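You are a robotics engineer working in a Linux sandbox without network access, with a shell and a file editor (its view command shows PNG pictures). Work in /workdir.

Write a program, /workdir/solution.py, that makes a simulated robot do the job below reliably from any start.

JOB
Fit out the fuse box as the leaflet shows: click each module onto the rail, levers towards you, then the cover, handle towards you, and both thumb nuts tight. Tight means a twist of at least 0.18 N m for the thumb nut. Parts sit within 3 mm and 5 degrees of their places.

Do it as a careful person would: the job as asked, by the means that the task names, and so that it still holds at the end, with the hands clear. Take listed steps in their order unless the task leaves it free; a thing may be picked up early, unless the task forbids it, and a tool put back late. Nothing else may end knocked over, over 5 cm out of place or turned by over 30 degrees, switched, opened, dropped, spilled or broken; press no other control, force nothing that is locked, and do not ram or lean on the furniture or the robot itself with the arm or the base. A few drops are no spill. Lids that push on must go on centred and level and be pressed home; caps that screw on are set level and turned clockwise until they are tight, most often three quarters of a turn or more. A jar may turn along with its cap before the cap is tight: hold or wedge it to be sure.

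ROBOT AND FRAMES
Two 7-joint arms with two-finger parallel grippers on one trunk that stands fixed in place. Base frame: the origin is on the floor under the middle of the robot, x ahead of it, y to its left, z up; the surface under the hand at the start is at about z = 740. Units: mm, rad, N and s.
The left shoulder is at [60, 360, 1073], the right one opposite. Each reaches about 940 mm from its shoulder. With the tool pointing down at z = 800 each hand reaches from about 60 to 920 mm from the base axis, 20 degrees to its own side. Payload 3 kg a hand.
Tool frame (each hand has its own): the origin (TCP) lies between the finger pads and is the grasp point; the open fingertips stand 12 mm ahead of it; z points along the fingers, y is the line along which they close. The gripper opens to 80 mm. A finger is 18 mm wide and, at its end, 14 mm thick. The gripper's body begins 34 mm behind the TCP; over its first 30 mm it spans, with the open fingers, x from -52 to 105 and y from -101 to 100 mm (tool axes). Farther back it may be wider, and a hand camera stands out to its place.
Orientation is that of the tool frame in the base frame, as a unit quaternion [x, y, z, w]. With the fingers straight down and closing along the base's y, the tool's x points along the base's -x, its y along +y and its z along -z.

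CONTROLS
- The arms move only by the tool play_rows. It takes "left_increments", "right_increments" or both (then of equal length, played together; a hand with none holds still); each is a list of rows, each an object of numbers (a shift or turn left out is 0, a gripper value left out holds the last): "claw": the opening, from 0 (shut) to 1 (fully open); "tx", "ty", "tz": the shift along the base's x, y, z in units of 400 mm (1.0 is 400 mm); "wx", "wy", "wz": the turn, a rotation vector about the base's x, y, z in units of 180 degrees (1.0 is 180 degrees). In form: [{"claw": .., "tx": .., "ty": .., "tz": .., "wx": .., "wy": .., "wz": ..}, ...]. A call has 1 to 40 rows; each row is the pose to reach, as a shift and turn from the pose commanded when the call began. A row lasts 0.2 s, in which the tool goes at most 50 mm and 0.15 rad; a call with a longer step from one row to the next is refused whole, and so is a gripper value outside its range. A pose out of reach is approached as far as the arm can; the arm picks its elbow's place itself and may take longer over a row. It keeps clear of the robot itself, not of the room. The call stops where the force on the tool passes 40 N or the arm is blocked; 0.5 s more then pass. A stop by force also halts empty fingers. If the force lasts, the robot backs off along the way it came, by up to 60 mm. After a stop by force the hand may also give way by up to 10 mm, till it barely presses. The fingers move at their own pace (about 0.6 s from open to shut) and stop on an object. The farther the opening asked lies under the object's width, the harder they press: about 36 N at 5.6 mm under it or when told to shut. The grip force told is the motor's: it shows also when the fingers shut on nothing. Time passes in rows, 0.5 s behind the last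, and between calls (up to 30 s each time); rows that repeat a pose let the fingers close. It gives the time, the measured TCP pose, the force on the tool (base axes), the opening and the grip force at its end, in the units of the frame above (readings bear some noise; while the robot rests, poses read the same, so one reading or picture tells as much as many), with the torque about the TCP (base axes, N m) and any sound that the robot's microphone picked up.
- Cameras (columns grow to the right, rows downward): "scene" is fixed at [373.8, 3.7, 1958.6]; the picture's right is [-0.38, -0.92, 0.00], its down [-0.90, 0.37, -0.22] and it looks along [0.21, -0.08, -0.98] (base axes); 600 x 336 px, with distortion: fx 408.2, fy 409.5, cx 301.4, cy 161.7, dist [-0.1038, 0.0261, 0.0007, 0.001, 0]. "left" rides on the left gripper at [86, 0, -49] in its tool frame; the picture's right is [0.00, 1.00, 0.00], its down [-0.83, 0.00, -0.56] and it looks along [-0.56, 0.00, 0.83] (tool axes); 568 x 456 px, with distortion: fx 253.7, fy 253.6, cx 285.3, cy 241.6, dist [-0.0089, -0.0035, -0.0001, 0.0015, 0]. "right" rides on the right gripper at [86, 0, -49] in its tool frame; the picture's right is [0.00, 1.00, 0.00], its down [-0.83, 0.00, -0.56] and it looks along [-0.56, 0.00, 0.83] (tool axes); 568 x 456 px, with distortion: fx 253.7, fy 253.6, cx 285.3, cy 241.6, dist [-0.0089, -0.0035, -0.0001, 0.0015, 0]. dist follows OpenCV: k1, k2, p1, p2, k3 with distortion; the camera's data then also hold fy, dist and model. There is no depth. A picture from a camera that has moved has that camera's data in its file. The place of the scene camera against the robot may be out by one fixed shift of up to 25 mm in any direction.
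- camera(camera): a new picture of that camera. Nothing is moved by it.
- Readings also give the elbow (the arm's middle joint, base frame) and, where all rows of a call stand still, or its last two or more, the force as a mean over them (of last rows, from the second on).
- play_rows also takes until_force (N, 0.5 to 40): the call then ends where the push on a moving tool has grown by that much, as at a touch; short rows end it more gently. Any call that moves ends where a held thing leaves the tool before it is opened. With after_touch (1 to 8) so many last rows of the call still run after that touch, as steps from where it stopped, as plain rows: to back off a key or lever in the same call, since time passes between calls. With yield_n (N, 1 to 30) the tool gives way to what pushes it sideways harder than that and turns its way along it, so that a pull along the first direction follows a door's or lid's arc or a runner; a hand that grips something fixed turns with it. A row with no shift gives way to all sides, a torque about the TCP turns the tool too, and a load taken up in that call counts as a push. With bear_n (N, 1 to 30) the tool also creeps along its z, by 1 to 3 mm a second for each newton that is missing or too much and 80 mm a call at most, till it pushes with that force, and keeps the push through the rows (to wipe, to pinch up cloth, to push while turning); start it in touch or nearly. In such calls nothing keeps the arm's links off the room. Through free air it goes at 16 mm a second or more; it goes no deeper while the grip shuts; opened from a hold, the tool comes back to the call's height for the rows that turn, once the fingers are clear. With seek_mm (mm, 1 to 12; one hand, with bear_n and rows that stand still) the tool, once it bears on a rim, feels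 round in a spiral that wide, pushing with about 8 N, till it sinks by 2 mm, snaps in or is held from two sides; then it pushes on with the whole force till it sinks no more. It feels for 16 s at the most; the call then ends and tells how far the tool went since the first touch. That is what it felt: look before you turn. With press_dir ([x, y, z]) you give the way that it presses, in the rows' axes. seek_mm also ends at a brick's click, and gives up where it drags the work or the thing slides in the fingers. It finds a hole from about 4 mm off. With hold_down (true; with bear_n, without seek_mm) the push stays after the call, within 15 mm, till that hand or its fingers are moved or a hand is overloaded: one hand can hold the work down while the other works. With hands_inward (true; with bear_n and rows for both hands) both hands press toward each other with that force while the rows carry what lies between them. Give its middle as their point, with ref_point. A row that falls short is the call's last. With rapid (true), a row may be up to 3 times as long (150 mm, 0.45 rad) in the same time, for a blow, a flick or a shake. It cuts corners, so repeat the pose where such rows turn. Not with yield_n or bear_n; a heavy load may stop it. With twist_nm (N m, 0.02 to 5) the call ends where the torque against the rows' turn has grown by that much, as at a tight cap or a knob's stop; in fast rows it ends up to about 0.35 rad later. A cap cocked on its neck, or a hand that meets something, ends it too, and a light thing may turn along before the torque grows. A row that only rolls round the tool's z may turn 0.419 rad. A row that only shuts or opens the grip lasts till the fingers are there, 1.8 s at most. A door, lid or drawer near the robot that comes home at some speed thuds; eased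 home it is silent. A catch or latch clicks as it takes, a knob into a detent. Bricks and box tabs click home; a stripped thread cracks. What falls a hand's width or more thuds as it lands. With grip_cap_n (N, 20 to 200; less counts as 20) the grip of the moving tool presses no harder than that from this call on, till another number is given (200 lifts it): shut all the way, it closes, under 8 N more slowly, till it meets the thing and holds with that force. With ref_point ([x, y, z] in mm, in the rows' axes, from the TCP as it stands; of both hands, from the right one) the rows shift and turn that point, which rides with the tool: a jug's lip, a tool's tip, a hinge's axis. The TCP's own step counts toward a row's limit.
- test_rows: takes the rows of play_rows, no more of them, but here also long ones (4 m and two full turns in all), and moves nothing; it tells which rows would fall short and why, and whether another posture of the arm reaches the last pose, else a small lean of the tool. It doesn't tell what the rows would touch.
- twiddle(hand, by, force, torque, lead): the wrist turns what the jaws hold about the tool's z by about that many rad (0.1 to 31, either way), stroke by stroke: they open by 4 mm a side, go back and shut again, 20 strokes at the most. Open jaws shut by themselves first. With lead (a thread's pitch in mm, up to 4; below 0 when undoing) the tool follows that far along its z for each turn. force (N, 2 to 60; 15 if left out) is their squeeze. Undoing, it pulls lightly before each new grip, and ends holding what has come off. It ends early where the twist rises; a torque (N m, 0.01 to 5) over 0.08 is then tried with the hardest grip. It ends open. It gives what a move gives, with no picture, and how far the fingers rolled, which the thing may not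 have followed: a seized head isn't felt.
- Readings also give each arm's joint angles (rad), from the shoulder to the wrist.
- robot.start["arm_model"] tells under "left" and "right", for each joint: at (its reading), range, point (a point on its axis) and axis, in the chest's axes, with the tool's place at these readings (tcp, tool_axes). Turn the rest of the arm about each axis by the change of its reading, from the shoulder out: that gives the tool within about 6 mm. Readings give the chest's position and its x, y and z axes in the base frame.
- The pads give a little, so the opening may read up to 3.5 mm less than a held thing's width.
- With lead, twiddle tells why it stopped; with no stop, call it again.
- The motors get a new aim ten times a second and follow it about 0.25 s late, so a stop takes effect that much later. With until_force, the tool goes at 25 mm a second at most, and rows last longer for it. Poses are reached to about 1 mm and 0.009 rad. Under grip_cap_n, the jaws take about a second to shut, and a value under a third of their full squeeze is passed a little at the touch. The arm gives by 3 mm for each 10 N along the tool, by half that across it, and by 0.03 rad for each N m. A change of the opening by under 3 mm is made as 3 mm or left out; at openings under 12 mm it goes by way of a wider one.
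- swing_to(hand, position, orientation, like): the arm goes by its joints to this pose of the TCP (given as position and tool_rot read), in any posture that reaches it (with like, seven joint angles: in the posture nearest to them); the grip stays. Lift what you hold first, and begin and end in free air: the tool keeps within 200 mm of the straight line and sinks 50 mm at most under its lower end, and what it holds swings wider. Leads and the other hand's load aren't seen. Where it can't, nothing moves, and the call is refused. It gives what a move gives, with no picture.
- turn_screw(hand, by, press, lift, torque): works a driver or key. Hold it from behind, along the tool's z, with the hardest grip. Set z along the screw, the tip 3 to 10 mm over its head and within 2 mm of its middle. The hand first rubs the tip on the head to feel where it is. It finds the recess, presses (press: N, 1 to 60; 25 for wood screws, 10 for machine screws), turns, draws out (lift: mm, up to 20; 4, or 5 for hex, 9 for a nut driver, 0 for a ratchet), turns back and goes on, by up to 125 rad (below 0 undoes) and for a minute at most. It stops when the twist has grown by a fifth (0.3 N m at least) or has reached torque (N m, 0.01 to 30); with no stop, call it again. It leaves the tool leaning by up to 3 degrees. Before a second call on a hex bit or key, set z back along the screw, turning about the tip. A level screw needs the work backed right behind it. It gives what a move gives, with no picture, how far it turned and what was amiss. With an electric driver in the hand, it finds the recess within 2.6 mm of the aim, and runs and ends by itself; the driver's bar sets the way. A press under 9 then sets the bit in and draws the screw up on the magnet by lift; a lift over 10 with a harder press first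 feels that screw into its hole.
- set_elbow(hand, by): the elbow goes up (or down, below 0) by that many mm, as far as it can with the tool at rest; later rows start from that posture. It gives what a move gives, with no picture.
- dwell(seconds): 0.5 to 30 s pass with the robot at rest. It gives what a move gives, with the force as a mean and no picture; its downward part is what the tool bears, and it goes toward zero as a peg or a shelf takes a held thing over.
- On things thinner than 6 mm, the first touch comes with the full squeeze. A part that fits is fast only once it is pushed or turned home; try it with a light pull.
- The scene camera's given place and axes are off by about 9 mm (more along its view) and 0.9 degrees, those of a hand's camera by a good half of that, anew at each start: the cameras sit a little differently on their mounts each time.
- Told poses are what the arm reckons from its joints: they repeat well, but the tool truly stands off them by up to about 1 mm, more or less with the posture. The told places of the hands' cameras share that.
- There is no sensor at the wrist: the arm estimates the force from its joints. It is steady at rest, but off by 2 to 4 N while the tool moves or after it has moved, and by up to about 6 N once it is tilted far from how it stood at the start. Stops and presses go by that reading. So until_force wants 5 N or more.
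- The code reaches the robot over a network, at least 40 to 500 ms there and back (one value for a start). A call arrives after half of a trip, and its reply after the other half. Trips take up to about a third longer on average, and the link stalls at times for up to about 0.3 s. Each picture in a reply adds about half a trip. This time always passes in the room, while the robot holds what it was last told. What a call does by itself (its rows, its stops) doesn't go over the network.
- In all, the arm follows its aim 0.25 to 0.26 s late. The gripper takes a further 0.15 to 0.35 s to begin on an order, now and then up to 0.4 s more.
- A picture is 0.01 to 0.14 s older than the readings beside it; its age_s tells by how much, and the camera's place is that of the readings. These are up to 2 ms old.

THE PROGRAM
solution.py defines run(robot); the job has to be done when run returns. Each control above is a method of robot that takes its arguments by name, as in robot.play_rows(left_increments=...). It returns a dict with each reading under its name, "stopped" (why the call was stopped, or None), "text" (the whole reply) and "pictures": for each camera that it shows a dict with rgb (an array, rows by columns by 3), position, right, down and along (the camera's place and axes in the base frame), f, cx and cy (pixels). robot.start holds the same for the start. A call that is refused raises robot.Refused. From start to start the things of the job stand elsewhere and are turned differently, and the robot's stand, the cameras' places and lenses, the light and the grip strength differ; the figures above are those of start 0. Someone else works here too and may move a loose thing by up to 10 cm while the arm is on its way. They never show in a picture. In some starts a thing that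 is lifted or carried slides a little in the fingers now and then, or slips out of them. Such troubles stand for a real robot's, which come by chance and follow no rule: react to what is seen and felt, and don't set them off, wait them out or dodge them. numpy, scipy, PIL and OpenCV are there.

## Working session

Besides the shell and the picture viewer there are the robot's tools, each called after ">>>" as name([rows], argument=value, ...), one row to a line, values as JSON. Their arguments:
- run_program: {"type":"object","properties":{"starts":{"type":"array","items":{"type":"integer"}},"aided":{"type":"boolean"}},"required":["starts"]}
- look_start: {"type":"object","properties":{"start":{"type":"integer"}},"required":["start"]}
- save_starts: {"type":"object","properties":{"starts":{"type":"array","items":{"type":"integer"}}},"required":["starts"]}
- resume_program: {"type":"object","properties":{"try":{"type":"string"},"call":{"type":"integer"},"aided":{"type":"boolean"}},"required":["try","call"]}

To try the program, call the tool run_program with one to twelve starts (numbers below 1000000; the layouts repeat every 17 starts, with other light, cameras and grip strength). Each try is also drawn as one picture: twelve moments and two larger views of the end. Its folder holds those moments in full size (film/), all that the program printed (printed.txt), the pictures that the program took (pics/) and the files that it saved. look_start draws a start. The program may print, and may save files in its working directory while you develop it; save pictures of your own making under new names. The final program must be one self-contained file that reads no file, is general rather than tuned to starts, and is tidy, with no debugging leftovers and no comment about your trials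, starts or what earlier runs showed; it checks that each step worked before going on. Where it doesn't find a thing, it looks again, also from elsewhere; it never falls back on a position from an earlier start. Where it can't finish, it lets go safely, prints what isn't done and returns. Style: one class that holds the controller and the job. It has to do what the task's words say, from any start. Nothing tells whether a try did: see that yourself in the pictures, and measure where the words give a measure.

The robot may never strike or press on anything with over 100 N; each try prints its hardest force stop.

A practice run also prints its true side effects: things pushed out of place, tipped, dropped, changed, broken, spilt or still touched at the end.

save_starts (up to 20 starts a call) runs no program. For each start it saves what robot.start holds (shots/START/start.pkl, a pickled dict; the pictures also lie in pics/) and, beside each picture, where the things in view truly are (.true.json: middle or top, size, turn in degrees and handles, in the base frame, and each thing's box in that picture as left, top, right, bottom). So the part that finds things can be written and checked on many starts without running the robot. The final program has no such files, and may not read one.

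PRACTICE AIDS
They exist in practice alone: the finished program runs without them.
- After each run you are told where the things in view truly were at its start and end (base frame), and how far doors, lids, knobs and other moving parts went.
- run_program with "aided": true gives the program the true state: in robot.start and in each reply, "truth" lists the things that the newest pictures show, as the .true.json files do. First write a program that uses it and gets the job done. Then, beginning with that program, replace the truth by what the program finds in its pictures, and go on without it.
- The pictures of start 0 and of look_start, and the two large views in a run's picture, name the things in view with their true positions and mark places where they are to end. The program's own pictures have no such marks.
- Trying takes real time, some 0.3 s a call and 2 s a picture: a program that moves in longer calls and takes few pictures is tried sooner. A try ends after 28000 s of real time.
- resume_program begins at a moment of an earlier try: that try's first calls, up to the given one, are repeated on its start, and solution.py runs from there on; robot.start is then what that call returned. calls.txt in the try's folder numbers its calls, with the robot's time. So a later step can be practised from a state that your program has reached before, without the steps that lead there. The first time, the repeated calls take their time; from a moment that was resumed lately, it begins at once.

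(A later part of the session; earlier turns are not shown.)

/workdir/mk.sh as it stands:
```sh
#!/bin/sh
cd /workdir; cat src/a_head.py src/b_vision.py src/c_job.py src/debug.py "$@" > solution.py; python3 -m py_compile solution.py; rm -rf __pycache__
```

```bash
cd /workdir; sed -n 1,320p src/c_job.py
```

```text
    def look(self):
        picture = self.order("camera", camera=self.hand)["pictures"][self.hand]
        view = self.view_of(self.hand, picture, self.readings)
        if DEBUG: dump(self, view)
        return view

    def tour(self, variation):
        """Views of the whole bench from both hands, taken up to this far from the usual stations."""
        views = []
        for hand in sorted(SIDE, key=lambda hand: hand != self.hand):
            self.use(hand)
            for x, y, z, yaw, lean in STATIONS[hand]:
                dx, dy, dz = self.random.uniform(-variation, variation, 3)
                self.travel(pose(x - abs(dx), y + dy, z - abs(dz), yaw, 180 + lean), claw=80)
                views.append(self.look())
        return views

    def note_fitted(self):
        self.where.update({name: self.where["case"] @ at for name, at in self.fitted.items()})

    def identify(self, views, levels):
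        """Keeps what still lies where it was noted and searches these views for all the rest:
        first what is large or colourful, then the pockets of the holder, last what is plain."""
        for name in [name for name in self.where if name not in self.fitted]:
            self.search(name, views, [self.where[name]], levels=())
        if "case" in self.where or self.search("case", views):
            self.note_fitted()
        holder_known = "holder" in self.where
        for name in ("leaflet", "holder", "cover", "purple", "blue", "orange", "yellow", "green", "red"):
            if name not in self.where:
                self.search(name, views, levels=levels if name in HOMES else (0,))
        if not holder_known:
            self.search("holder", views)
        for heights in ((), levels):
            for name in ("red", "grey", *HOMES):
                if name not in self.where:
                    self.search(name, views, levels=heights)

    def survey(self, needed):
        """Looks the bench over, again and from elsewhere until the needed things are found."""
        for attempt in range(3):
            views = self.tour(30 * attempt)
            first = self.bench is None
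            if first:
                self.learn_bench(views)
                if not self.calibrate(views):
                    self.bench, self.mount = None, {}
                    continue
            for levels in ((0,), (6, 20, 35), (50, 68, 85)):
                self.identify(views, levels)
                if first and levels == (0,):
                    self.refine_mounts(views)
                if self.where.keys() >= set(needed):
                    self.unsure = False
                    return True
            if attempt == 0:  # one part may have been taken for another
                self.where = {name: at for name, at in self.where.items() if name in (*self.fitted, "case", "leaflet")}
        return False

    def slides(self, view):
        """Poses to which the held part may have slid and swung along the pads, as the picture's edges suggest."""
        name, held = self.load.name, inv(self.load.grip)
        ridges = edge_maps(view.image)
        shifts = np.mgrid[-12:12.1:1.2, :1, -5:20:1.2].reshape(3, -1).T
        to_camera = inv(self.eye(view)) @ view.tool
        swing = 110 / norm(carry(held, MODELS[name].corners), axis=1).max()
        found = []
        for pitch in swing * np.arange(-13, 14):
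            self.where[name] = view.tool @ pose(pitch=pitch) @ held
            edges = self.match_edges(view, name, 2)
            if edges:
                seen = carry(to_camera, carry(pose(pitch=pitch) @ held, edges.points) + shifts[:, None])
                u, v = np.clip(np.rint(project(view.lens, seen)), 0, np.array(view.image.shape[1::-1]) - 1).astype(int).T
                ways = np.rint(np.arctan2(*edges.across.T[::-1]) / np.pi * len(ridges)).astype(int) % len(ridges)
                scores = (ridges[ways[:, None], v, u] - 0.4).sum(0)
                found += [(scores[i], np.r_[shifts[i], pitch / swing]) for i in np.argsort(-scores)[:12]]
        picks = []
        for _, slide in sorted(found, key=lambda each: -each[0]):
            if len(picks) < 10 and all(norm(slide - other) > 3 for other in picks):
                picks.append(slide)
        return [view.tool @ pose(*slide[:3], pitch=slide[3] * swing) @ held for slide in picks]

    def measure_grip(self, view):
        """Finds how the held part sits in the fingers. A slide has to fit clearly better than none."""
        name, axes = self.load.name, view.tool[:3, :3]
        expected, trials = self.where[name], []
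        for count, rough in enumerate([expected, expected, *self.slides(view)]):
            slack = 2 if count else 0.4
            self.where[name] = rough
            self.fit([view], {name: (rough, axes, [slack, 0.4, slack, 0.005, slack / 40, 0.005])}, (5, 3, 2))
            edges = self.match_edges(view, name, 2)
            if edges:
                score = np.sum(np.exp(-edges.miss ** 2) - 0.25) - 5 * np.log1p(misfit(name, expected, self.where[name]))
                trials.append((score, support([edges]), self.where[name]))
        score, edges, self.where[name] = max(trials, key=lambda trial: trial[0], default=(0, 0, expected))
        if DEBUG: print("    grip", name, round(edges, 2), [round(t[0]) for t in trials], offset(inv(view.tool) @ self.where[name], inv(view.tool) @ expected) * [1, 1, 1, 57, 57, 57])
        if edges < 0.35:
            self.where[name] = expected
            raise Setback(f"the {name} isn't seen in the fingers")
        self.load.grip = inv(self.where[name]) @ view.tool

    def measure_case(self, view):
        """Finds the case, by its own edges and those of the modules on its rail, as this very view shows it."""
        expected = self.where["case"]
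        prior = levelled(nudged(expected, (TABLE - expected[2, 3]) * UP)), np.eye(3), [1, 1, 0.5, 0.001, 0.001, 0.004]
        pieces = {"case": np.eye(4), **{name: at for name, at in self.fitted.items() if name in MODULES}}
        for span in (4, 3, 2):
            matches = [m for name in pieces for m in [self.match_edges(view, name, span)] if m]
            for m in matches:
                m.name, m.points = "case", carry(pieces[m.name], m.points)
            self.adjust(matches, {"case": prior}, span / 4)
            self.note_fitted()
        if DEBUG: print("    case", round(support(matches), 2), sum(m.bold.sum() for m in matches), self.where["case"][:3, 3], round(heading(self.where["case"][:3, 0]), 2))
        if support(matches) < 0.3:
            self.where["case"] = expected
            self.note_fitted()
            raise Setback("the case isn't where it was")

    # ------------------------------------------------------------------------- moving

    def order(self, control, **arguments):
        """Calls one of the robot's controls and keeps its readings."""
        self.readings = {**self.readings, **getattr(self.robot, control)(**arguments)}
        if self.load:
            self.where[self.load.name] = self.tool() @ inv(self.load.grip)
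        return self.readings

    def reading(self, name):
        return np.asarray(self.readings[f"{self.hand}_{name}"], float)

    def tool(self):
        return frame(Rotation.from_quat(self.reading("tool_rot")).as_matrix(), self.reading("position"))

    def rows(self, poses, start, claw=None):
        rows = [dict(zip(("tx", "ty", "tz", "wx", "wy", "wz"), (offset(at, start) / ([400] * 3 + [np.pi] * 3)).tolist()))
                for at in poses]
        return {self.hand + "_increments": [row if claw is None else {**row, "claw": claw / 80} for row in rows]}

    def holding(self):
        return -5 < self.reading("grip_width") - self.load.width < 4

    def play(self, poses, claw=None, **options):
        """Takes the tool through these poses, one for each row. Returns why it was stopped, if it was."""
        start = self.tool()
        for first in range(0, len(poses), 40):
            stopped = self.order("play_rows", **self.rows(poses[first:first + 40], start, claw), **options)["stopped"]
            if DEBUG: trace_move(self, poses[min(first + 39, len(poses) - 1)], options)
            if self.load and not self.holding():
                raise Setback(f"the {self.load.name} has slipped out")
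            if stopped:
                return stopped
            start = poses[min(first + 40, len(poses)) - 1]
        return None

    def move(self, *stops, claw=None, step=45):
        """Goes through free air, straight from stop to stop."""
        stopped = self.play(course(self.hand, [self.tool(), *stops], min(step, 35) if self.load else step, 0.14), claw)
        if stopped or norm(offset(self.tool(), stops[-1])[:3]) > 20:
            raise Setback(f"the {self.hand} hand didn't get through: {stopped or 'out of reach'}")

    def travel(self, end, claw=None):
        self.move(*flight(self.tool(), end), claw=claw)

    def feel_to(self, *stops, step=5):
        """Goes slowly from stop to stop, or to a touch on the way; returns how far short it ends."""
        for _ in range(5):
            before = self.tool()
            stopped = self.play(course(self.hand, [before, *stops], step, 0.05), until_force=8)
            short, stops = norm(offset(stops[-1], self.tool())[:3]), stops[-1:]
            if not stopped or short < 1 or norm(offset(self.tool(), before)[:3]) < 1.5:
                break
        return short

    def jaws(self, opening):
        self.play([self.tool()] * 2, opening)

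    def use(self, hand):
        """Makes this the hand at work, after the other one has gone aside."""
        if self.hand not in (None, hand):
            self.park()
        self.hand = hand

    def park(self):
        self.travel(pose(400, 560 * SIDE[self.hand], 1050, pitch=180), claw=80)

    def within_reach(self, *stops):
        """Whether the hand at work can fly to the first of these poses and go on to the others."""
        poses = course(self.hand, [self.tool(), *flight(self.tool(), stops[0]), *stops[1:]], 200, 0.6)
        try:
            text = self.robot.test_rows(**self.rows(poses[-40:], self.tool()))["text"]
        except self.robot.Refused:
            return False
        if DEBUG and "short" in text: print("    test_rows:", [line[:300] for line in text.split("\n") if "short" in line])
        return "fall short" not in text

    # ----------------------------------------------------------------------- planning

    def others(self, name):
        return [other for other in self.where if other != name]

    def loose(self, name):
        return [other for other in self.others(name) if other in HOMES and other not in self.fitted]

    def rest_places(self, name):
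        """Poses in which a part could be put down on the bench: away from other things, and well within reach."""
        spots = np.mgrid[330:720:30, -520:521:40, TABLE:TABLE + 1].reshape(3, -1).T
        room = np.full(len(spots), 140.0)
        for other in self.others(name):
            local = carry(inv(self.where[other]), spots)
            outside = local - np.clip(local, *MODELS[other].bounds)
            room = np.minimum(room, norm(outside[:, np.abs(self.where[other][2, :3]) < 0.9], axis=1))
        merit = room - norm((spots[:, :2] - [500, 0]) * [1, 0.5], axis=1) / 4 - 1000 * ~self.on_bench(spots, 70)
        places = []
        for _ in range(9):
            spot = spots[merit.argmax()]
            merit[norm(spots - spot, axis=1) < 85] = -np.inf
            for rest, yaw in itertools.product(MODELS[name].rests[:5], range(0, 360, 45)):
                at = pose(yaw=yaw) @ rest
                places.append(nudged(at, spot - middle(name, at) * [1, 1, 0] - lowest(name, at) * UP))
        return places

    def clearance(self, name, at, grasp):
        """How much room the other things leave the hand to take or leave a part at this pose."""
        tool, others = at @ grasp.grip, self.others(name)
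        back = -45 * tool[:3, 2]
        approach = [0 * back, back / 2, back, back + 40 * UP, back + max(CRUISE - tool[2, 3] - back[2], 0) * UP]
        return min(self.room(hand_model(grasp.opening, berth=3), tool, others, approach).min(),
                   self.room(hand_model(grasp.width, berth=3), tool, others, np.outer((0, 15, 45), UP)).min())

    def hold_costs(self, places, holds):
        """The tool pose and the cost of each hold (columns) at each place of a part (rows), on a bare bench."""
        hands = np.array([hand for hand, _ in holds])
        openings = np.array([grasp.opening for _, grasp in holds])
        tools = places[:, None] @ np.array([grasp.grip for _, grasp in holds])
        cost = np.tile([grasp.toll + 0.1 * (hand != self.hand) for hand, grasp in holds], (len(places), 1))
        for hand in SIDE:
            cost[:, hands == hand] += effort(hand, tools[:, hands == hand])
        for opening in set(openings):
            same = openings == opening
            cost[:, same] += tightness(underside(hand_model(opening, berth=3), tools[:, same]) - TABLE)
        for hand, at in self.shunned:
            cost[similar(tools, at) & (hands == hand)] += 6
        return tools, cost

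    def route(self, name, direct):
        """Plans how a part gets home, if need be by way of the bench and the other hand. Returns the
        first leg: the grasp, with its hand at work, and the pose to take the part to. None if there is no way."""
        if not self.load and self.room(MODELS[name], self.where[name], self.loose(name), [10 * UP, 30 * UP]).min() < -2:
            return None
        homes = [self.where["case"] @ HOMES[name] @ turn for turn in ALIKE[name]]
        places = np.array([self.where[name], *homes, *self.rest_places(name)])
        is_home = (np.arange(len(places)) > 0) & (np.arange(len(places)) <= len(homes))
        holds = [(self.hand, self.load)] * bool(self.load) + [(hand, grasp) for hand in SIDE for grasp in grasps_of(name)]
        hands = np.array([hand for hand, _ in holds])
        tools, cost = self.hold_costs(places, holds)
        cost += norm(places[:, :2, 3] - homes[0][:2, 3], axis=1)[:, None] / 2000
        cost[is_home] += np.where([grasp.final for _, grasp in holds], (lean_of(tools[is_home]) / 10) ** 2, np.inf)
        weighed, tested = set(), set()
        if self.load:
            cost[0], cost[0, 0] = np.inf, 0
            weighed, tested = {(0, 0)}, {(0, 0)}
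        for _ in range(3000):
            chain = cheapest_chain(cost, is_home, direct)
            if chain is None or len(tested) > 24:
                break
            fresh = set(chain) - weighed
            for place, hold in fresh:
                if place > len(homes) and self.room(MODELS[name], places[place], self.others(name))[0] < 15:
                    cost[place] = np.inf
                cost[place, hold] += tightness(self.clearance(name, places[place], holds[hold][1]))
            weighed |= fresh
            if fresh:
                continue
            (_, hold), (place, _) = chain[:2]
            self.use(hands[hold])
            for end in sorted(set(chain[:2]) - tested):
                tested.add(end)
                if not self.within_reach(tools[end], tools[end] @ pose(z=-45)):
                    cost[similar(tools, tools[end]) & (hands == self.hand)] += 6
                    cost[end] = np.inf
                    break
            else:
                if DEBUG: trace_plan(self, name, chain, places, holds, tools, cost, len(weighed))
                return Record(grasp=holds[hold][1], place=places[place], turn=ALIKE[name][place - 1] if is_home[place] else None)
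        return None

    def presses(self, name):
        """Hands and tool poses with which the fingertips can press on a part that lies flat, the easiest first."""
        at, fingers = self.where[name], hand_model(12, berth=3)
        tools = [pose(*carry(at, spot), yaw, 180 + lean) @ pose(9 * np.sign(lean), 0, -12)
                 for spot, facing in SPOTS[name] if at[2, :3] @ facing > 0.85
                 for yaw in range(0, 360, 20) for lean in range(-60, 61, 15)]
        ways = sorted(((effort(hand, tool), hand, tool) for hand in SIDE for tool in tools), key=lambda way: way[0])
        return [(hand, tool) for cost, hand, tool in ways if np.isfinite(cost) and underside(fingers, tool) > TABLE + 3
                and self.room(fingers, tool, self.others(name), np.outer((0, 30, 80, 160), UP)).min() > 2]

    def best_to_take(self, name, shifts, tolls):
        """Which of these shifts, each with its toll, brings a part to where it is easiest to take."""
        places = shifted(self.where[name], shifts)
        holds = [(hand, grasp) for hand in SIDE for grasp in grasps_of(name)]
        cost = self.hold_costs(places, holds)[1] + tolls[:, None]
        best, least = None, np.inf
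        for place, hold in zip(*np.unravel_index(np.argsort(cost, None)[:8000], cost.shape)):
            if cost[place, hold] >= least:
                break
            total = cost[place, hold] + tightness(self.clearance(name, places[place], holds[hold][1]) - 6)
            if total < least:
                best, least = place, total
        return best

    def drags(self, name):
        """Plans a path on which a part slides to where it can be taken. Returns ways to begin it, the
        longest first: the hand, its pose with the fingertips on the part, and the shifts to go through."""
        at, others, presses = self.where[name], self.others(name), self.presses(name)[:40]
        cells = 20.0 * np.mgrid[-13:14, -13:14, :1].reshape(3, -1).T
        gaps = np.array([self.room(MODELS[name], at, [other], cells) for other in others])
        free = (gaps > np.minimum(gaps[:, [len(cells) // 2]], 3) - 0.5).all(0) & self.on_bench(middle(name, at) + cells, 50)
        free[len(cells) // 2] = True
        cells, room = cells[free], gaps.min(0)[free].clip(0)
```

```bash
cd /workdir; sed -n 321,620p src/c_job.py
```

```text
        start = norm(cells, axis=1).argmin()
        serves = np.array([np.isfinite(effort(hand, shifted(tool, cells)))
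                           & (self.room(hand_model(12, berth=3), tool, others, cells) > 2) for hand, tool in presses])
        steps = norm(cells[:, None] - cells, axis=2)
        lengths, before = dijkstra(steps * (steps < 30) * (1 + 5 / (room + 2)) * np.where(serves.any(0), 1, 5),
                                   indices=start, return_predecessors=True)
        path = [self.best_to_take(name, cells, np.where(lengths > 0, lengths / 60, np.inf))]
        if path[0] is None:
            return []
        while before[path[0]] != start:
            path.insert(0, before[path[0]])
        ways = [(hand, tool, cells[path[:np.cumprod(serve[path]).sum()]]) for (hand, tool), serve in zip(presses, serves)]
        return sorted((way for way in ways if len(way[2])), key=lambda way: -len(way[2]))

    # ----------------------------------------------------------------------- handling

    def lies_as_noted(self, name):
        """Looks at a part from where the hand is and notes its pose anew; returns whether that is about the same."""
        noted = self.where[name]
        if not self.search(name, [self.look()], [noted], middle(name, noted), {0, round(lowest(name, noted) - TABLE)}):
            raise Setback(f"the {name} isn't where it was")
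        moved = misfit(name, noted, self.where[name])
        self.unsure |= moved > 25
        return moved < 8

    def pick(self, name, grasp):
        """Closes in on a part, looking twice, and lifts it. Leaves it alone if it doesn't lie as planned."""
        self.travel(raised(self.where[name] @ grasp.grip @ pose(z=-45)), claw=grasp.opening)
        if not self.lies_as_noted(name):
            return
        self.move(self.where[name] @ grasp.grip @ pose(z=-45), step=30)
        if not self.lies_as_noted(name):
            return
        at = self.where[name] @ grasp.grip
        if self.feel_to(at @ pose(z=-35), at) > 3:
            self.shunned.append((self.hand, at))
            raise Setback(f"something is in the way of the {name}")
        self.jaws(0)
        x, _, z, _, pitch, _ = offset(inv(at) @ self.tool(), np.eye(4))
        self.load = Record(**{**vars(grasp), "name": name, "grip": grasp.grip @ pose(x, 0, z, pitch=np.degrees(pitch))})
        if not self.holding():
            self.shunned.append((self.hand, at))
            raise Setback(f"the fingers have missed the {name}")
        self.play(course(self.hand, [self.tool(), nudged(self.tool(), 30 * UP)], 8, 0.1))
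        self.move(raised(self.tool()))

    def let_go(self):
        """Opens the fingers and draws them back."""
        opening, self.load = self.load.opening, None
        self.jaws(opening)
        self.move(nudged(self.tool() @ pose(z=-45), 8 * UP), step=15)

    def set_down(self, place):
        """Stands the held part on the bench, unless it turns out to sit otherwise in the fingers."""
        name, planned = self.load.name, place @ self.load.grip
        self.travel(nudged(planned, 40 * UP))
        self.measure_grip(self.look())
        at, fingers = place @ self.load.grip, hand_model(self.load.opening, berth=3)
        if misfit(name, place, planned @ inv(self.load.grip)) > 6 and underside(fingers, at) < TABLE:
            return
        self.feel_to(nudged(at, 25 * UP), nudged(at, -12 * UP), step=2.5)
        if self.tool()[2, 3] > at[2, 3] + 6:
            self.shunned.append((self.hand, at))
            raise Setback(f"something is in the way where the {name} was to stand")
        self.let_go()
        self.where[name] = place

    def lay_down(self):
        """Lowers the held part, just as it hangs, onto a free spot of the bench."""
        name = self.load.name
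        spot = max((middle(name, at) for at in self.rest_places(name)), key=lambda spot: spot[1] * SIDE[self.hand] > 0)
        self.travel(nudged(raised(self.tool()), (spot - middle(name, self.where[name])) * [1, 1, 0]))
        self.feel_to(nudged(self.tool(), (TABLE - self.tool()[2, 3]) * UP))
        self.let_go()
        self.unsure = True

    def drag(self, name):
        """Slides a part under the fingertips towards where it can be taken. Returns whether there was a way to try."""
        for hand, tool, shifts in self.drags(name)[:12]:
            self.use(hand)
            if not self.within_reach(tool, *shifted(tool, shifts)):
                continue
            if DEBUG: print("  drag", name, hand, tool[:3, 3], "lean", lean_of(tool), posture(hand, tool), shifts[:, :2].tolist())
            held = inv(self.where[name]) @ tool
            self.travel(raised(tool), claw=12)
            if self.lies_as_noted(name):
                tool = self.where[name] @ held
                self.move(nudged(tool, 20 * UP), step=30)
                self.feel_to(nudged(tool, -6 * UP), step=2.5)
                path = course(hand, shifted(self.tool(), [0 * UP, *shifts]), 8, 0.1)
                self.play([self.tool()] * 3 + path, bear_n=8, press_dir=[0, 0, -1])
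                self.move(nudged(self.tool(), 25 * UP), step=8)
                self.move(raised(self.tool()), claw=80)
                self.where[name] = nudged(self.where[name], shifts[-1])
                self.lies_as_noted(name)
            return True
        return False

    # ------------------------------------------------------------------------ fitting

    def aim(self, turn, shift):
        """The tool pose at which the held part stands that far, in the case's axes, from its home."""
        return self.where["case"] @ pose(*shift) @ HOMES[self.load.name] @ turn @ self.load.grip

    def line_up(self, turn, shift):
        """Brings the held part to that offset from its home, measuring it and the case in one picture."""
        for _ in range(3):
            self.move(self.aim(turn, shift), step=15)
            view = self.look()
            self.measure_grip(view)
            self.measure_case(view)
            if misfit(self.load.name, self.where[self.load.name], self.aim(turn, shift) @ inv(self.load.grip)) < 4:
                return

    def has_slid(self):
        """Whether a new picture fails to show the held part where it was last measured."""
        edges = self.match_edges(self.look(), self.load.name, 2)
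        if DEBUG: print("    still", edges and round(support([edges]), 2))
        return edges is None or support([edges]) < 0.42

    def press_home(self, seat):
        """Presses the held module down in small steps, holding the hand over its seat. Returns whether it clicked."""
        strain = np.zeros(6)
        for _ in range(18):
            depth = self.tool()[2, 3] - seat[2, 3]
            target = nudged(seat, (depth - 3) * UP)
            stopped = self.play([target] * 2)
            clicked = "snap" in self.readings["text"]
            if stopped:
                return clicked
            strain += offset(target, self.tool())
            if clicked or depth > 5 and self.reading("force")[2] > 26:
                break
        if DEBUG: print("    pressed", round(self.tool()[2, 3] - seat[2, 3], 2), clicked)
        strain *= np.clip((self.reading("force")[2] + 1) / max(1.6 * -strain[2], 1), 0, 1)  # never so far as to pull
        self.play([nudged(self.tool(), -strain[:3], -strain[3:])] * 2)
        return clicked

    def click_in(self, name, turn):
        """Brings the held module down beside its neighbour, closes up to it and clicks it onto the rail."""
        beside = [MODULES[other][0] - MODULES[name][0] for other in self.fitted]
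        aside = 2.5 * (any(-40 < y < 0 for y in beside) - any(0 < y < 40 for y in beside))
        self.travel(self.aim(turn, (0, aside, 90)))
        for attempt, forward in enumerate((0, 0, -0.8, 0.8)):
            self.line_up(turn, (0, aside, 90))
            free = self.feel_to(self.aim(turn, (0, aside, 82)), self.aim(turn, (0, aside, 14))) < 4
            if free and (attempt > 1 or not self.has_slid()):
                self.move(self.aim(turn, (forward, 0, 12)), self.aim(turn, (forward, 0, 8)), step=3)
                if self.press_home(self.aim(turn, (forward, 0, 0))):
                    return
            self.move(nudged(self.tool(), 12 * UP), step=4)
        raise Setback(f"the {name} doesn't click in")

    def put_on(self, turn):
        """Lowers the held cover over the modules and the studs."""
        self.travel(self.aim(turn, (0, 0, 70)))
        for attempt in range(4):
            self.line_up(turn, (0, 0, 45))
            seat = self.aim(turn, (0, 0, 0))
            if self.feel_to(nudged(seat, 38 * UP), nudged(seat, -3 * UP), step=2.5) > 5:
                self.play([self.tool()] * 10, bear_n=10, **({"seek_mm": 3} if attempt else {"yield_n": 2}))
            if DEBUG: print("    cover depth", round(self.tool()[2, 3] - seat[2, 3], 2))
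            if self.tool()[2, 3] - seat[2, 3] < 2:
                self.play([nudged(self.tool(), 0.5 * max(self.reading("force")[2] - 2, 0) * UP)] * 2)
                return
            self.move(nudged(self.tool(), 20 * UP), step=5)
        raise Setback("the cover doesn't go on")

    def screw_on(self, name, turn):
        """Sets the held nut on its stud and turns it down until it is tight."""
        self.travel(self.aim(turn, (0, 0, 45)))
        for _ in range(3):
            self.line_up(turn, (0, 0, 22))
            seat = self.aim(turn, (0, 0, 0))
            self.feel_to(nudged(seat, 16 * UP), nudged(seat, 3 * UP), step=2)
            self.play([self.tool()] * 6, bear_n=6)
            if DEBUG: print("    nut depth", round(self.tool()[2, 3] - seat[2, 3], 2))
            if self.tool()[2, 3] - seat[2, 3] < 9:
                break
            self.move(nudged(self.tool(), 12 * UP), step=4)
        else:
            raise Setback(f"the {name} doesn't find its stud")
        for _ in range(6):
            stopped = self.order("twiddle", hand=self.hand, by=14, force=15, torque=0.28, lead=1.0)["stopped"]
            if DEBUG: trace_move(self, seat, "twiddle")
            if stopped:
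                break
        if "torque asked for" not in (stopped or "") or self.tool()[2, 3] - seat[2, 3] > 2.5:
            raise Setback(f"the {name} hasn't come tight on the cover")

    def install(self, name, turn):
        """Fits the held part, lets go of it and checks in a picture that it sits in its place."""
        if name in MODULES:
            self.click_in(name, turn)
        elif name in NUTS:
            self.screw_on(name, turn)
        else:
            self.put_on(turn)
        self.let_go()
        view = self.look()
        self.measure_case(view)
        self.where[name] = home = self.where["case"] @ HOMES[name] @ turn
        edges = support(self.fit([view], {name: (home, np.eye(3), [1, 1, 0.5, 0.01, 0.01, 0.01])}, (6, 4, 3, 2)))
        if DEBUG: print("    seated", name, round(edges, 2), offset(self.where[name], home) * [1, 1, 1, 57, 57, 57])
        if edges < 0.45 or norm(middle(name, self.where[name]) - middle(name, home)) > 2.8:
            raise Setback(f"the {name} doesn't sit in its place")
        self.where[name], self.fitted[name] = home, HOMES[name] @ turn

    # ------------------------------------------------------------------------ the job

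    def back_off(self):
        """After a setback: gets the hand up into free air, with its load if it still has one."""
        for _ in range(3):
            if self.load and not self.holding():
                self.load = None
            back = self.tool() if self.load else self.tool() @ pose(z=-40)
            try:
                return self.move(back, raised(back), step=15)
            except Setback as trouble:
                print(f"Setback: {trouble}.")

    def bring(self, name, only_aside=False):
        """Takes a part home, leg by leg, or only out of the way. Returns whether that is done."""
        direct, setbacks, drags = not only_aside, 0, 0
        for _ in range(30):
            try:
                if not self.load and (self.unsure or not {"case", name} <= set(self.where)) and not self.survey(["case", name]):
                    return False
                leg = self.route(name, direct)
                if leg is None and self.load:
                    self.lay_down()
                elif leg is None:
                    drags += 1
                    if drags > 6 or not self.drag(name):
                        return False
                elif not self.load:
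                    self.pick(name, leg.grasp)
                elif leg.turn is not None:
                    self.install(name, leg.turn)
                    return True
                else:
                    self.set_down(leg.place)
                    if only_aside and not self.load:
                        return True
                    direct = direct or not self.load
            except Setback as trouble:
                print(f"Setback: {trouble}.")
                self.back_off()
                self.unsure, setbacks, direct = True, setbacks + 1, not (self.load or only_aside)
                if setbacks > 7:
                    break
        return False

    def fit_part(self, name):
        """Brings a part home; where there is no way to it, clears away loose parts that lie close by."""
        cleared = set()
        while not self.bring(name):
            self.unsure = True
            if self.load or name not in self.where:
                return False
            gaps = {other: self.room(MODELS[name], self.where[name], [other])[0]
                    for other in self.loose(name) if other not in cleared}
            if min(gaps.values(), default=np.inf) > 80:
                return False
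            nearest = min(gaps, key=gaps.get)
            cleared.add(nearest)
            if not self.bring(nearest, only_aside=True) and self.load:
                return False
        return True

    def run(self):
        try:
            for hand in SIDE:
                self.use(hand)
            self.survey(["case", *HOMES])
            for name in HOMES:
                if DEBUG: print("==", name, self.readings["time_s"])
                if not (self.fit_part(name) or self.fit_part(name)):
                    break
            if self.load:
                self.lay_down()
            self.park()
        except (Setback, self.robot.Refused) as trouble:
            print(f"Giving up: {trouble}.")
        missing = [name for name in HOMES if name not in self.fitted]
        print(f"Not fitted: {', '.join(missing)}." if missing else "The fuse box is fitted out.")


def run(robot):
    FuseBoxJob(robot).run()
```

```bash
cd /workdir; ./mk.sh; wc -l solution.py
```

```text
1567 solution.py
```

>>> run_program(starts=[69,83,73,80])

```text
start 69: the program ran to its end; ended at 1504 s after 623 calls; force stops 1, the hardest at 40 N; side effects: none; picture: runs/014_start69/film.png
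truly, at the start (base frame, mm): fuse box case middle [710.0, 7.0, 779.0], turned -90.0 degrees; fuse box cover middle [814.0, -428.0, 755.0], turned -127.0 degrees; red isolator middle [768.0, 247.0, 784.0], turned -90.0 degrees; grey trip switch middle [902.0, 449.0, 758.0], turned 169.0 degrees; black breaker middle [652.0, 322.0, 784.0], turned -90.0 degrees; purple breaker middle [768.0, 300.0, 784.0], turned -90.0 degrees; blue breaker middle [652.0, 238.0, 784.0], turned -90.0 degrees; orange breaker middle [652.0, 406.0, 784.0], turned -90.0 degrees; yellow breaker middle [768.0, 344.0, 784.0], turned -90.0 degrees; green breaker middle [652.0, 364.0, 784.0], turned -90.0 degrees; blank module middle [497.0, 254.0, 749.0], turned 97.0 degrees; thumb nut middle [504.0, -208.0, 748.0], turned 54.0 degrees; thumb nut middle [617.0, -236.0, 748.0], turned 18.0 degrees; breaker holder middle [710.0, 322.0, 752.0], turned -90.0 degrees
truly, at the end (base frame, mm): fuse box case middle [710.0, 7.0, 779.0], turned -90.0 degrees; fuse box cover middle [710.0, 6.0, 814.0], turned -90.0 degrees; red isolator middle [710.0, 88.0, 797.0], turned -90.0 degrees; grey trip switch middle [710.0, 52.0, 797.0], turned -90.0 degrees; black breaker middle [710.0, 25.0, 797.0], turned -90.0 degrees; purple breaker middle [710.0, 7.0, 797.0], turned -90.0 degrees; blue breaker middle [710.0, -11.0, 797.0], turned -90.0 degrees; orange breaker middle [710.0, -29.0, 797.0], turned -90.0 degrees; yellow breaker middle [710.0, -47.0, 797.0], turned -90.0 degrees; green breaker middle [710.0, -65.0, 797.0], turned -90.0 degrees; blank module middle [710.0, -83.0, 793.0], turned 90.0 degrees; thumb nut middle [710.0, -133.0, 817.0], turned -160.0 degrees; thumb nut middle [710.0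, 147.0, 817.0], turned 170.0 degrees
t_rows: ['right hand would fall short: row 7, 8, 9 (row 7: joint 7 at its end (1 is at the shoulder); short by 7.0 mm and 1.152 rad; another posture of the arm reaches the last pose)']
  plan second nut weighed 3 cpu 129
      0 right part [ 505. -207.  906.] [-0.  0.  1.] grip [ 0.   0.  14.8] w 25 lean 0 yaw 162 posture [385.  36. -98.] cost 0.0
      6 right part [ 710. -133.  809.] [-0. -0.  1.] grip [ 0.   0.  14.8] w 25 lean 0 yaw 0 posture [603.  44.  64.] cost 0.0
      > r [ 710.1 -133.2  868.3] miss [ 0.5 -0.1 -0.7  0.2 -0.5  0. ] F [-1.8  1.7  1.4] w 23.9 
      > r [ 710.1 -133.2  845.3] miss [-0.3 -0.4 -0.1 -0.2  0.1 -0.4] F [1.4 2.9 1.3] w 23.9 
  [v162] right [ 709.8 -133.6  845.2] t 1322.0 cpu 129
    grip second nut 0.91 [21, 23, 22, 20, 20, 2, -12, -5, -18, -12, -15, -8] [-1.37  0.21  1.03  0.01 -0.14  0.  ]
    case 0.85 202 [711.     7.96 739.89] 0.1
      > r [ 709.8 -132.3  827.1] miss [-0.5 -0.3  2.9  0.2  0.2  0.1] F [-0.3  4.   3. ] w 23.7 {'until_force': 8} stopped in row 10 (right hand): the force on the tool changed by as much as was asked; the commanded pose now lies on the row's line, as far along as the tool g
      > r [ 709.8 -132.3  827.1] miss [-0.5 -0.3  2.9  0.1  0.2  0.1] F [0.1 3.8 2.7] w 23.7 {'until_force': 8} stopped in row 2 (right hand): the force on the tool changed by as much as was asked; the commanded pose now lies on the row's line, as far along as the tool go
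      > r [ 709.3 -132.6  830. ] miss [0. 0. 0. 0. 0. 0.] F [-0.9  3.6  6. ] w 23.7 {'bear_n': 6}
    nut depth 5.92
      > r [ 709.8 -132.3  824.1] miss [  0.4  -0.2   3.   -1.1   0.3 -82.6] F [0.4 1.2 0.6] w 37.8 twiddle fingers rolled: 13.998 strokes: 6
      > r [ 709.8 -132.3  824.1] miss [-0.3 -0.4  0.4  0.6  0.8 14.5] F [0.6 2.1 0.7] w 37.8 twiddle fingers rolled: 13.998 strokes: 6
      > r [ 709.8 -132.3  824.1] miss [-0.2 -0.2 -1.3  0.4  1.5 -3.1] F [-0.4  1.7  1.4] w 37.8 twiddle fingers rolled: 10.472 strokes: 6 stopped: the twist at the wrist rose to the torque asked for
      > r [ 709.6 -132.5  822.8] miss [ 0.   0.  -0.1  0.   0.   0. ] F [-0.4  1.7  1.5] w 40.7 
      > r [ 711.1 -132.9  875.7] miss [-0.3 -0.1  0.6  0.   0.   0. ] F [0.  2.3 0.2] w 40.7 
  [v163] right [ 710.8 -133.   876.3] t 1499.5 cpu 130
    case 0.97 279 [710.38   7.9  740.22] 0.01
    seated second nut 0.94 [ 0.04 -0.03 -0.03 -0.01 -0.07 -0.  ]
      > r [ 400. -560. 1050.] miss [-0.7  0.2 -0.2  0.1 -0.2 -0.3] F [1.1 1.5 0.2] w 79.8 
The fuse box is fitted out.

start 83: the program ran to its end; ended at 673 s after 476 calls; force stops 1, the hardest at 40 N; side effects: none; picture: runs/014_start83/film.png
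truly, at the start (base frame, mm): fuse box case middle [675.0, -170.0, 779.0], turned -90.0 degrees; fuse box cover middle [810.0, -575.0, 755.0], turned 178.0 degrees; red isolator middle [823.0, 45.0, 758.0], turned 146.0 degrees; grey trip switch middle [779.0, 308.0, 758.0], turned 49.0 degrees; black breaker middle [620.0, 156.0, 784.0], turned -90.0 degrees; purple breaker middle [736.0, 134.0, 784.0], turned -90.0 degrees; blue breaker middle [620.0, 72.0, 784.0], turned -90.0 degrees; orange breaker middle [620.0, 240.0, 784.0], turned -90.0 degrees; yellow breaker middle [736.0, 178.0, 784.0], turned -90.0 degrees; green breaker middle [620.0, 198.0, 784.0], turned -90.0 degrees; blank module middle [435.0, 223.0, 749.0], turned 10.0 degrees; thumb nut middle [578.0, -504.0, 748.0], turned 163.0 degrees; thumb nut middle [613.0, -428.0, 748.0], turned 171.0 degrees; breaker holder middle [678.0, 156.0, 752.0], turned -90.0 degrees
truly, at the end (base frame, mm): fuse box case middle [675.0, -170.0, 779.0], turned -90.0 degrees; fuse box cover middle [810.0, -575.0, 755.0], turned 178.0 degrees; red isolator middle [420.0, 0.0, 778.0], turned -90.0 degrees; grey trip switch middle [675.0, -125.0, 798.0], turned -90.0 degrees; black breaker middle [675.0, -152.0, 797.0], turned -90.0 degrees; purple breaker middle [675.0, -170.0, 797.0], turned -90.0 degrees; blue breaker middle [675.0, -188.0, 797.0], turned -90.0 degrees; orange breaker middle [675.0, -206.0, 797.0], turned -90.0 degrees; yellow breaker middle [675.0, -224.0, 798.0], turned -90.0 degrees; green breaker middle [675.0, -242.0, 797.0], turned -90.0 degrees; blank module middle [675.0, -260.0, 794.0], turned 90.0 degrees; thumb nut middle [578.0, -504.0, 748.0], turned 163.0 degrees; thumb nut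 middle [613.0, -428.0, 748.0], turned 171.0 degrees
reach.
      > l [ 401.7 -118.7 1289.7] miss [ -0.7   3.9 -38.2   0.    0.    0. ] F [0.8 0.  0.6] w 80.0  left hand out of reach, approached as far as the arm can: row 1 (row 1: joint 7 at its end (1 is at the shoulder); short by 12.0 mm and 0.0 rad)
Setback: the left hand didn't get through: out of reach.
      > l [ 401.3 -118.7 1291.3] miss [ -0.    3.9 -38.4   0.    0.    0. ] F [ 1.1 -0.5 -0.6] w 80.0  left hand out of reach, approached as far as the arm can: row 1 (row 1: joint 7 at its end (1 is at the shoulder); short by 12.0 mm and 0.0 rad)
Setback: the left hand didn't get through: out of reach.
      > l [ 401.6 -118.7 1292.7] miss [ -0.8   3.4 -38.1   0.5   0.1  -0.3] F [ 2.4 -0.4  0.6] w 80.0  left hand out of reach, approached as far as the arm can: row 1 (row 1: joint 7 at its end (1 is at the shoulder); short by 12.0 mm and 0.0 rad)
Setback: the left hand didn't get through: out of reach.
      > l [ 480.  400. 1000.] miss [ -79.6 -514.7  252.9   13.8  -12.2  103.6] F [ 1.1 -1.5  1. ] w 80.0  left hand out of reach, approached as far as the arm can: row 2 (row 2: joint 7 at its end (1 is at the shoulder); short by 16.0 mm and 0.122 rad)
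Setback: the left hand didn't get through: out of reach.
      > l [ 400.8 -118.9 1292.7] miss [ -0.6   3.9 -38.6   0.    0.    0. ] F [ 1.7 -0.9 -0.4] w 80.0  left hand out of reach, approached as far as the arm can: row 1 (row 1: joint 7 at its end (1 is at the shoulder); short by 12.0 mm and 0.0 rad)
Setback: the left hand didn't get through: out of reach.
      > l [ 400.6 -119.2 1293.9] miss [ -1.2   3.4 -38.5   0.4  -0.3  -0. ] F [0.9 0.1 0.1] w 80.0  left hand out of reach, approached as far as the arm can: row 1 (row 1: joint 7 at its end (1 is at the shoulder); short by 12.0 mm and 0.0 rad)
Setback: the left hand didn't get through: out of reach.
      > l [ 399.6 -120.3 1295.1] miss [ -0.4   3.9 -37.6   0.3   0.4   0. ] F [ 2.6 -1.  -0.9] w 80.0  left hand out of reach, approached as far as the arm can: row 1 (row 1: joint 7 at its end (1 is at the shoulder); short by 12.0 mm and 0.0 rad)
Setback: the left hand didn't get through: out of reach.
      > l [ 400.  560. 1050.] miss [  -1.9 -674.5  206.4    5.3   -5.8  103.9] F [ 2.4  0.  -1. ] w 80.0  left hand out of reach, approached as far as the arm can: row 2 (row 2: joint 7 at its end (1 is at the shoulder); short by 20.0 mm and 0.122 rad)
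Giving up: the left hand didn't get through: out of reach.
Not fitted: red, cover, first nut, second nut.

start 73: the program ran to its end; ended at 535 s after 369 calls; force stops 4, the hardest at 42 N; side effects: none; picture: runs/014_start73/film.png
truly, at the start (base frame, mm): fuse box case middle [675.0, -170.0, 779.0], turned -90.0 degrees; fuse box cover middle [802.0, -593.0, 755.0], turned -154.0 degrees; red isolator middle [773.0, 122.0, 760.0], turned 15.0 degrees; grey trip switch middle [658.0, 341.0, 766.0], turned 39.0 degrees; black breaker middle [563.0, 143.0, 784.0], turned -77.0 degrees; purple breaker middle [681.0, 147.0, 784.0], turned -77.0 degrees; blue breaker middle [581.0, 61.0, 784.0], turned -77.0 degrees; orange breaker middle [544.0, 225.0, 784.0], turned -77.0 degrees; yellow breaker middle [671.0, 189.0, 784.0], turned -77.0 degrees; green breaker middle [553.0, 184.0, 784.0], turned -77.0 degrees; blank module middle [593.0, 297.0, 752.0], turned 97.0 degrees; thumb nut middle [437.0, -383.0, 748.0], turned 59.0 degrees; thumb nut middle [520.0, -355.0, 748.0], turned 110.0 degrees; breaker holder middle [619.0, 155.0, 752.0], turned -77.0 degrees; leaflet middle [968.0, -170.0, 873.0], turned -90.0 degrees
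truly, at the end (base frame, mm): fuse box case middle [675.0, -170.0, 779.0], turned -90.0 degrees; fuse box cover middle [802.0, -593.0, 755.0], turned -154.0 degrees; red isolator middle [773.0, 122.0, 760.0], turned 15.0 degrees; grey trip switch middle [660.0, 342.0, 758.0], turned -68.0 degrees; black breaker middle [675.0, -152.0, 797.0], turned -90.0 degrees; purple breaker middle [675.0, -170.0, 797.0], turned -90.0 degrees; blue breaker middle [675.0, -188.0, 797.0], turned -90.0 degrees; orange breaker middle [675.0, -206.0, 797.0], turned -90.0 degrees; yellow breaker middle [675.0, -224.0, 797.0], turned -90.0 degrees; green breaker middle [675.0, -242.0, 797.0], turned -90.0 degrees; blank module middle [390.0, 0.0, 774.0], turned -135.0 degrees; thumb nut middle [437.0, -383.0, 748.0], turned 59.0 degrees; thumb nut middle [520.0, -355.0, 748.0], turned 110.0 degrees; breaker holder middle [619.0, 155.0, 752.0], turned -77.0 degrees
.0 mm and 0.122 rad)
Setback: the left hand didn't get through: out of reach.
      > l [294.9 -94.8 941.3] miss [ 24.   23.9 -21.3   0.   -0.    0. ] F [ 3.2 -1.   0.2] w 80.2  left hand out of reach, approached as far as the arm can: row 1 (row 1: the arm would meet the other arm; short by 13.0 mm and 0.0 rad)
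Setback: the left hand didn't get through: out of reach.
      > l [294.9 -94.8 941.3] miss [ 24.   23.9 -21.3   0.   -0.    0. ] F [ 3.2 -1.1  0.3] w 80.2  left hand out of reach, approached as far as the arm can: row 1 (row 1: the arm would meet the other arm; short by 13.0 mm and 0.0 rad)
Setback: the left hand didn't get through: out of reach.
      > l [294.9 -94.8 941.3] miss [ 24.   23.9 -21.3   0.   -0.    0. ] F [ 3.1 -0.9  0.2] w 80.2  left hand out of reach, approached as far as the arm can: row 1 (row 1: the arm would meet the other arm; short by 13.0 mm and 0.0 rad)
Setback: the left hand didn't get through: out of reach.
      > l [ 480.  400. 1000.] miss [-161.1 -470.9  -80.    55.7   23.1 -125.7] F [ 3.1 -1.   0.3] w 80.2  left hand out of reach, approached as far as the arm can: row 2 (row 2: the arm would meet the other arm; short by 22.0 mm and 0.122 rad)
Setback: the left hand didn't get through: out of reach.
      > l [294.9 -94.8 941.3] miss [ 24.   23.9 -21.3   0.   -0.    0. ] F [ 3.1 -1.1  0.2] w 80.2  left hand out of reach, approached as far as the arm can: row 1 (row 1: the arm would meet the other arm; short by 13.0 mm and 0.0 rad)
Setback: the left hand didn't get through: out of reach.
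      > l [294.9 -94.8 941.3] miss [ 24.   23.9 -21.3   0.   -0.    0. ] F [ 3.1 -1.1  0.2] w 80.2  left hand out of reach, approached as far as the arm can: row 1 (row 1: the arm would meet the other arm; short by 13.0 mm and 0.0 rad)
Setback: the left hand didn't get through: out of reach.
      > l [294.9 -94.8 941.3] miss [ 24.   23.9 -21.3   0.   -0.    0. ] F [ 3.1 -1.   0.1] w 80.2  left hand out of reach, approached as far as the arm can: row 1 (row 1: the arm would meet the other arm; short by 13.0 mm and 0.0 rad)
Setback: the left hand didn't get through: out of reach.
      > l [ 400.  560. 1050.] miss [ -81.1 -630.9 -130.    67.    27.7 -121.2] F [ 3.1 -0.9  0.2] w 80.2  left hand out of reach, approached as far as the arm can: row 2 (row 2: the arm would meet the other arm; short by 22.0 mm and 0.122 rad)
Giving up: the left hand didn't get through: out of reach.
Not fitted: blank, grey, red, cover, first nut, second nut.

start 80: the program ran to its end; ended at 1756 s after 782 calls; force stops 4, the hardest at 41 N; side effects: fb nut1 is still touched; picture: runs/014_start80/film.png
truly, at the start (base frame, mm): fuse box case middle [710.0, -205.0, 779.0], turned -90.0 degrees; fuse box cover middle [742.0, -609.0, 755.0], turned 36.0 degrees; red isolator middle [857.0, 48.0, 761.0], turned 25.0 degrees; grey trip switch middle [909.0, 186.0, 758.0], turned 165.0 degrees; black breaker middle [659.0, 144.0, 784.0], turned -93.0 degrees; purple breaker middle [774.0, 115.0, 784.0], turned -93.0 degrees; blue breaker middle [654.0, 60.0, 784.0], turned -93.0 degrees; orange breaker middle [664.0, 227.0, 784.0], turned -93.0 degrees; yellow breaker middle [776.0, 159.0, 784.0], turned -93.0 degrees; green breaker middle [661.0, 186.0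, 784.0], turned -93.0 degrees; blank module middle [477.0, -19.0, 749.0], turned -122.0 degrees; thumb nut middle [596.0, -430.0, 748.0], turned -112.0 degrees; thumb nut middle [506.0, -331.0, 748.0], turned -76.0 degrees; breaker holder middle [717.0, 140.0, 752.0], turned -93.0 degrees
truly, at the end (base frame, mm): fuse box case middle [710.0, -205.0, 779.0], turned -90.0 degrees; fuse box cover middle [710.0, -204.0, 814.0], turned -90.0 degrees; red isolator middle [710.0, -125.0, 797.0], turned -90.0 degrees; grey trip switch middle [710.0, -161.0, 797.0], turned -90.0 degrees; black breaker middle [710.0, -187.0, 797.0], turned -90.0 degrees; purple breaker middle [711.0, -205.0, 797.0], turned -90.0 degrees; blue breaker middle [710.0, -223.0, 797.0], turned -90.0 degrees; orange breaker middle [710.0, -241.0, 797.0], turned -90.0 degrees; yellow breaker middle [710.0, -259.0, 797.0], turned -90.0 degrees; green breaker middle [711.0, -277.0, 797.0], turned -90.0 degrees; blank module middle [711.0, -295.0, 793.0], turned 90.0 degrees; thumb nut middle [710.0, -65.0, 817.0], turned -68.0 degrees; thumb nut middle [710.0, -345.0, 819.0], turned 101.0 degrees; leaflet middle [1004.0, -205.0, 873.0], turned -90.0 degrees
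. 106.] cost 0.0
      > r [ 506.  -331.2  920. ] miss [-0.1 -0.1 -0.3  0.2 -0.3  0.1] F [-0.3  0.   0.7] w 39.8 
  [v177] right [ 505.9 -331.3  919.7] t 1629.8 cpu 137
    found second nut 0.92 0.09 [ 505.9 -331.1  740.1] [-0. -0.  1.] 78 of 1
      > r [ 505.9 -331.1  799.8] miss [-0.3 -0.2  0.1 -0.2  0.   0.2] F [-0.7 -1.3 -0.4] w 39.8 
  [v178] right [ 505.6 -331.3  799.9] t 1632.1 cpu 137
    found second nut 0.88 -0.02 [ 505.8 -330.9  740.1] [-0.  0.  1.] 78 of 1
      > r [ 505.8 -330.9  754.8] miss [0.1 0.2 0.2 0.4 0.3 0.1] F [-0.1 -1.4 -0.6] w 39.8 {'until_force': 8}
      > r [ 505.9 -330.7  755. ] miss [ 0.  -0.2  0.1  0.   0.   0. ] F [-0.1 -1.4 -0.6] w 23.6 
      > r [ 505.9 -330.9  785.1] miss [ 0.2 -0.1 -0.2  0.   0.   0. ] F [-0.4 -2.1 -0.6] w 23.6 
      > r [ 506.1 -331.   920. ] miss [-0.5  0.6  0.6  0.   0.   0. ] F [ 0.  -1.6  0. ] w 23.6 
  plan second nut weighed 2 cpu 137
      0 right part [ 505. -330.  906.] [0. 0. 1.] grip [-0.  -0.1 15. ] w 25 lean 0 yaw 168 posture [ 364.   36. -120.] cost 0.0
      3 right part [ 710. -346.  809.] [ 0. -0.  1.] grip [-0.  -0.1 15. ] w 25 lean 0 yaw 150 posture [ 565.   40. -104.] cost 0.0
      > r [ 710.6 -345.8  868.6] miss [ 0.1 -0.7 -0.4 -0.3  0.1 -0.2] F [ 0.  -0.8  0. ] w 23.6 
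      > r [ 710.6 -345.8  845.6] miss [-0.2  0.5 -0.1  0.1 -0.  -0.2] F [-0.5 -1.8  0.6] w 23.6 
  [v179] right [ 710.4 -345.3  845.5] t 1645.2 cpu 137
    grip second nut 0.91 [22, 25, 26, 23, 23, 3, -6, -14, -12, -17, -10, -10] [-1.8   0.02  1.19 -0.02 -0.43 -0.  ]
    case 0.89 351 [ 709.82 -205.06  739.78] 0.07
      > r [ 711.5 -346.   827.4] miss [-0.2  0.2  5.7  0.2 -0.1  0.4] F [ 0.2 -1.3 -0.2] w 23.6 {'until_force': 8} stopped in row 10 (right hand): the force on the tool changed by as much as was asked; the commanded pose now lies on the row's line, as far along as the tool g
      > r [ 711.5 -346.   827.4] miss [-0.1  0.3  5.7  0.2 -0.1  0.4] F [ 0.4 -1.2 -0.1] w 23.6 {'until_force': 8} stopped in row 3 (right hand): the force on the tool changed by as much as was asked; the commanded pose now lies on the row's line, as far along as the tool go
      > r [ 711.4 -345.7  833.1] miss [-0.1  0.3 -0.3 -0.3  0.2 -0.5] F [-3.5 -0.6  5.2] w 23.6 {'bear_n': 6}
    nut depth 8.39
      > r [ 711.5 -346.   824.4] miss [-1.3  0.7  3.4  0.2  0.4 97.5] F [ 0.5 -1.   0.3] w 37.8 twiddle fingers rolled: 13.998 strokes: 5
Giving up: the controller broke the call off; the robot may have moved.
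Not fitted: second nut.
```

```bash
cd /workdir; ls runs/014_start80 | grep -v "^v" ; tail -5 runs/014_start80/calls.txt | cut -c1-400; grep -n "Setback" runs/014_start80/printed.txt | head -20;  grep -n "Setback" runs/014_start69/printed.txt | head
```

```text
calls.txt
film
film.png
pics
printed.txt
solution.py
777 1645.5 s camera
778 1649.2 s play_rows
779 1650.7 s play_rows
780 1652.8 s play_rows
781 1696.2 s twiddle
749:Setback: the left hand didn't get through: out of reach.
793:Setback: the left hand didn't get through: out of reach.
457:Setback: the grey has slipped out.
587:Setback: the red has slipped out.
639:Setback: the red has slipped out.
730:Setback: the cover has slipped out.
```

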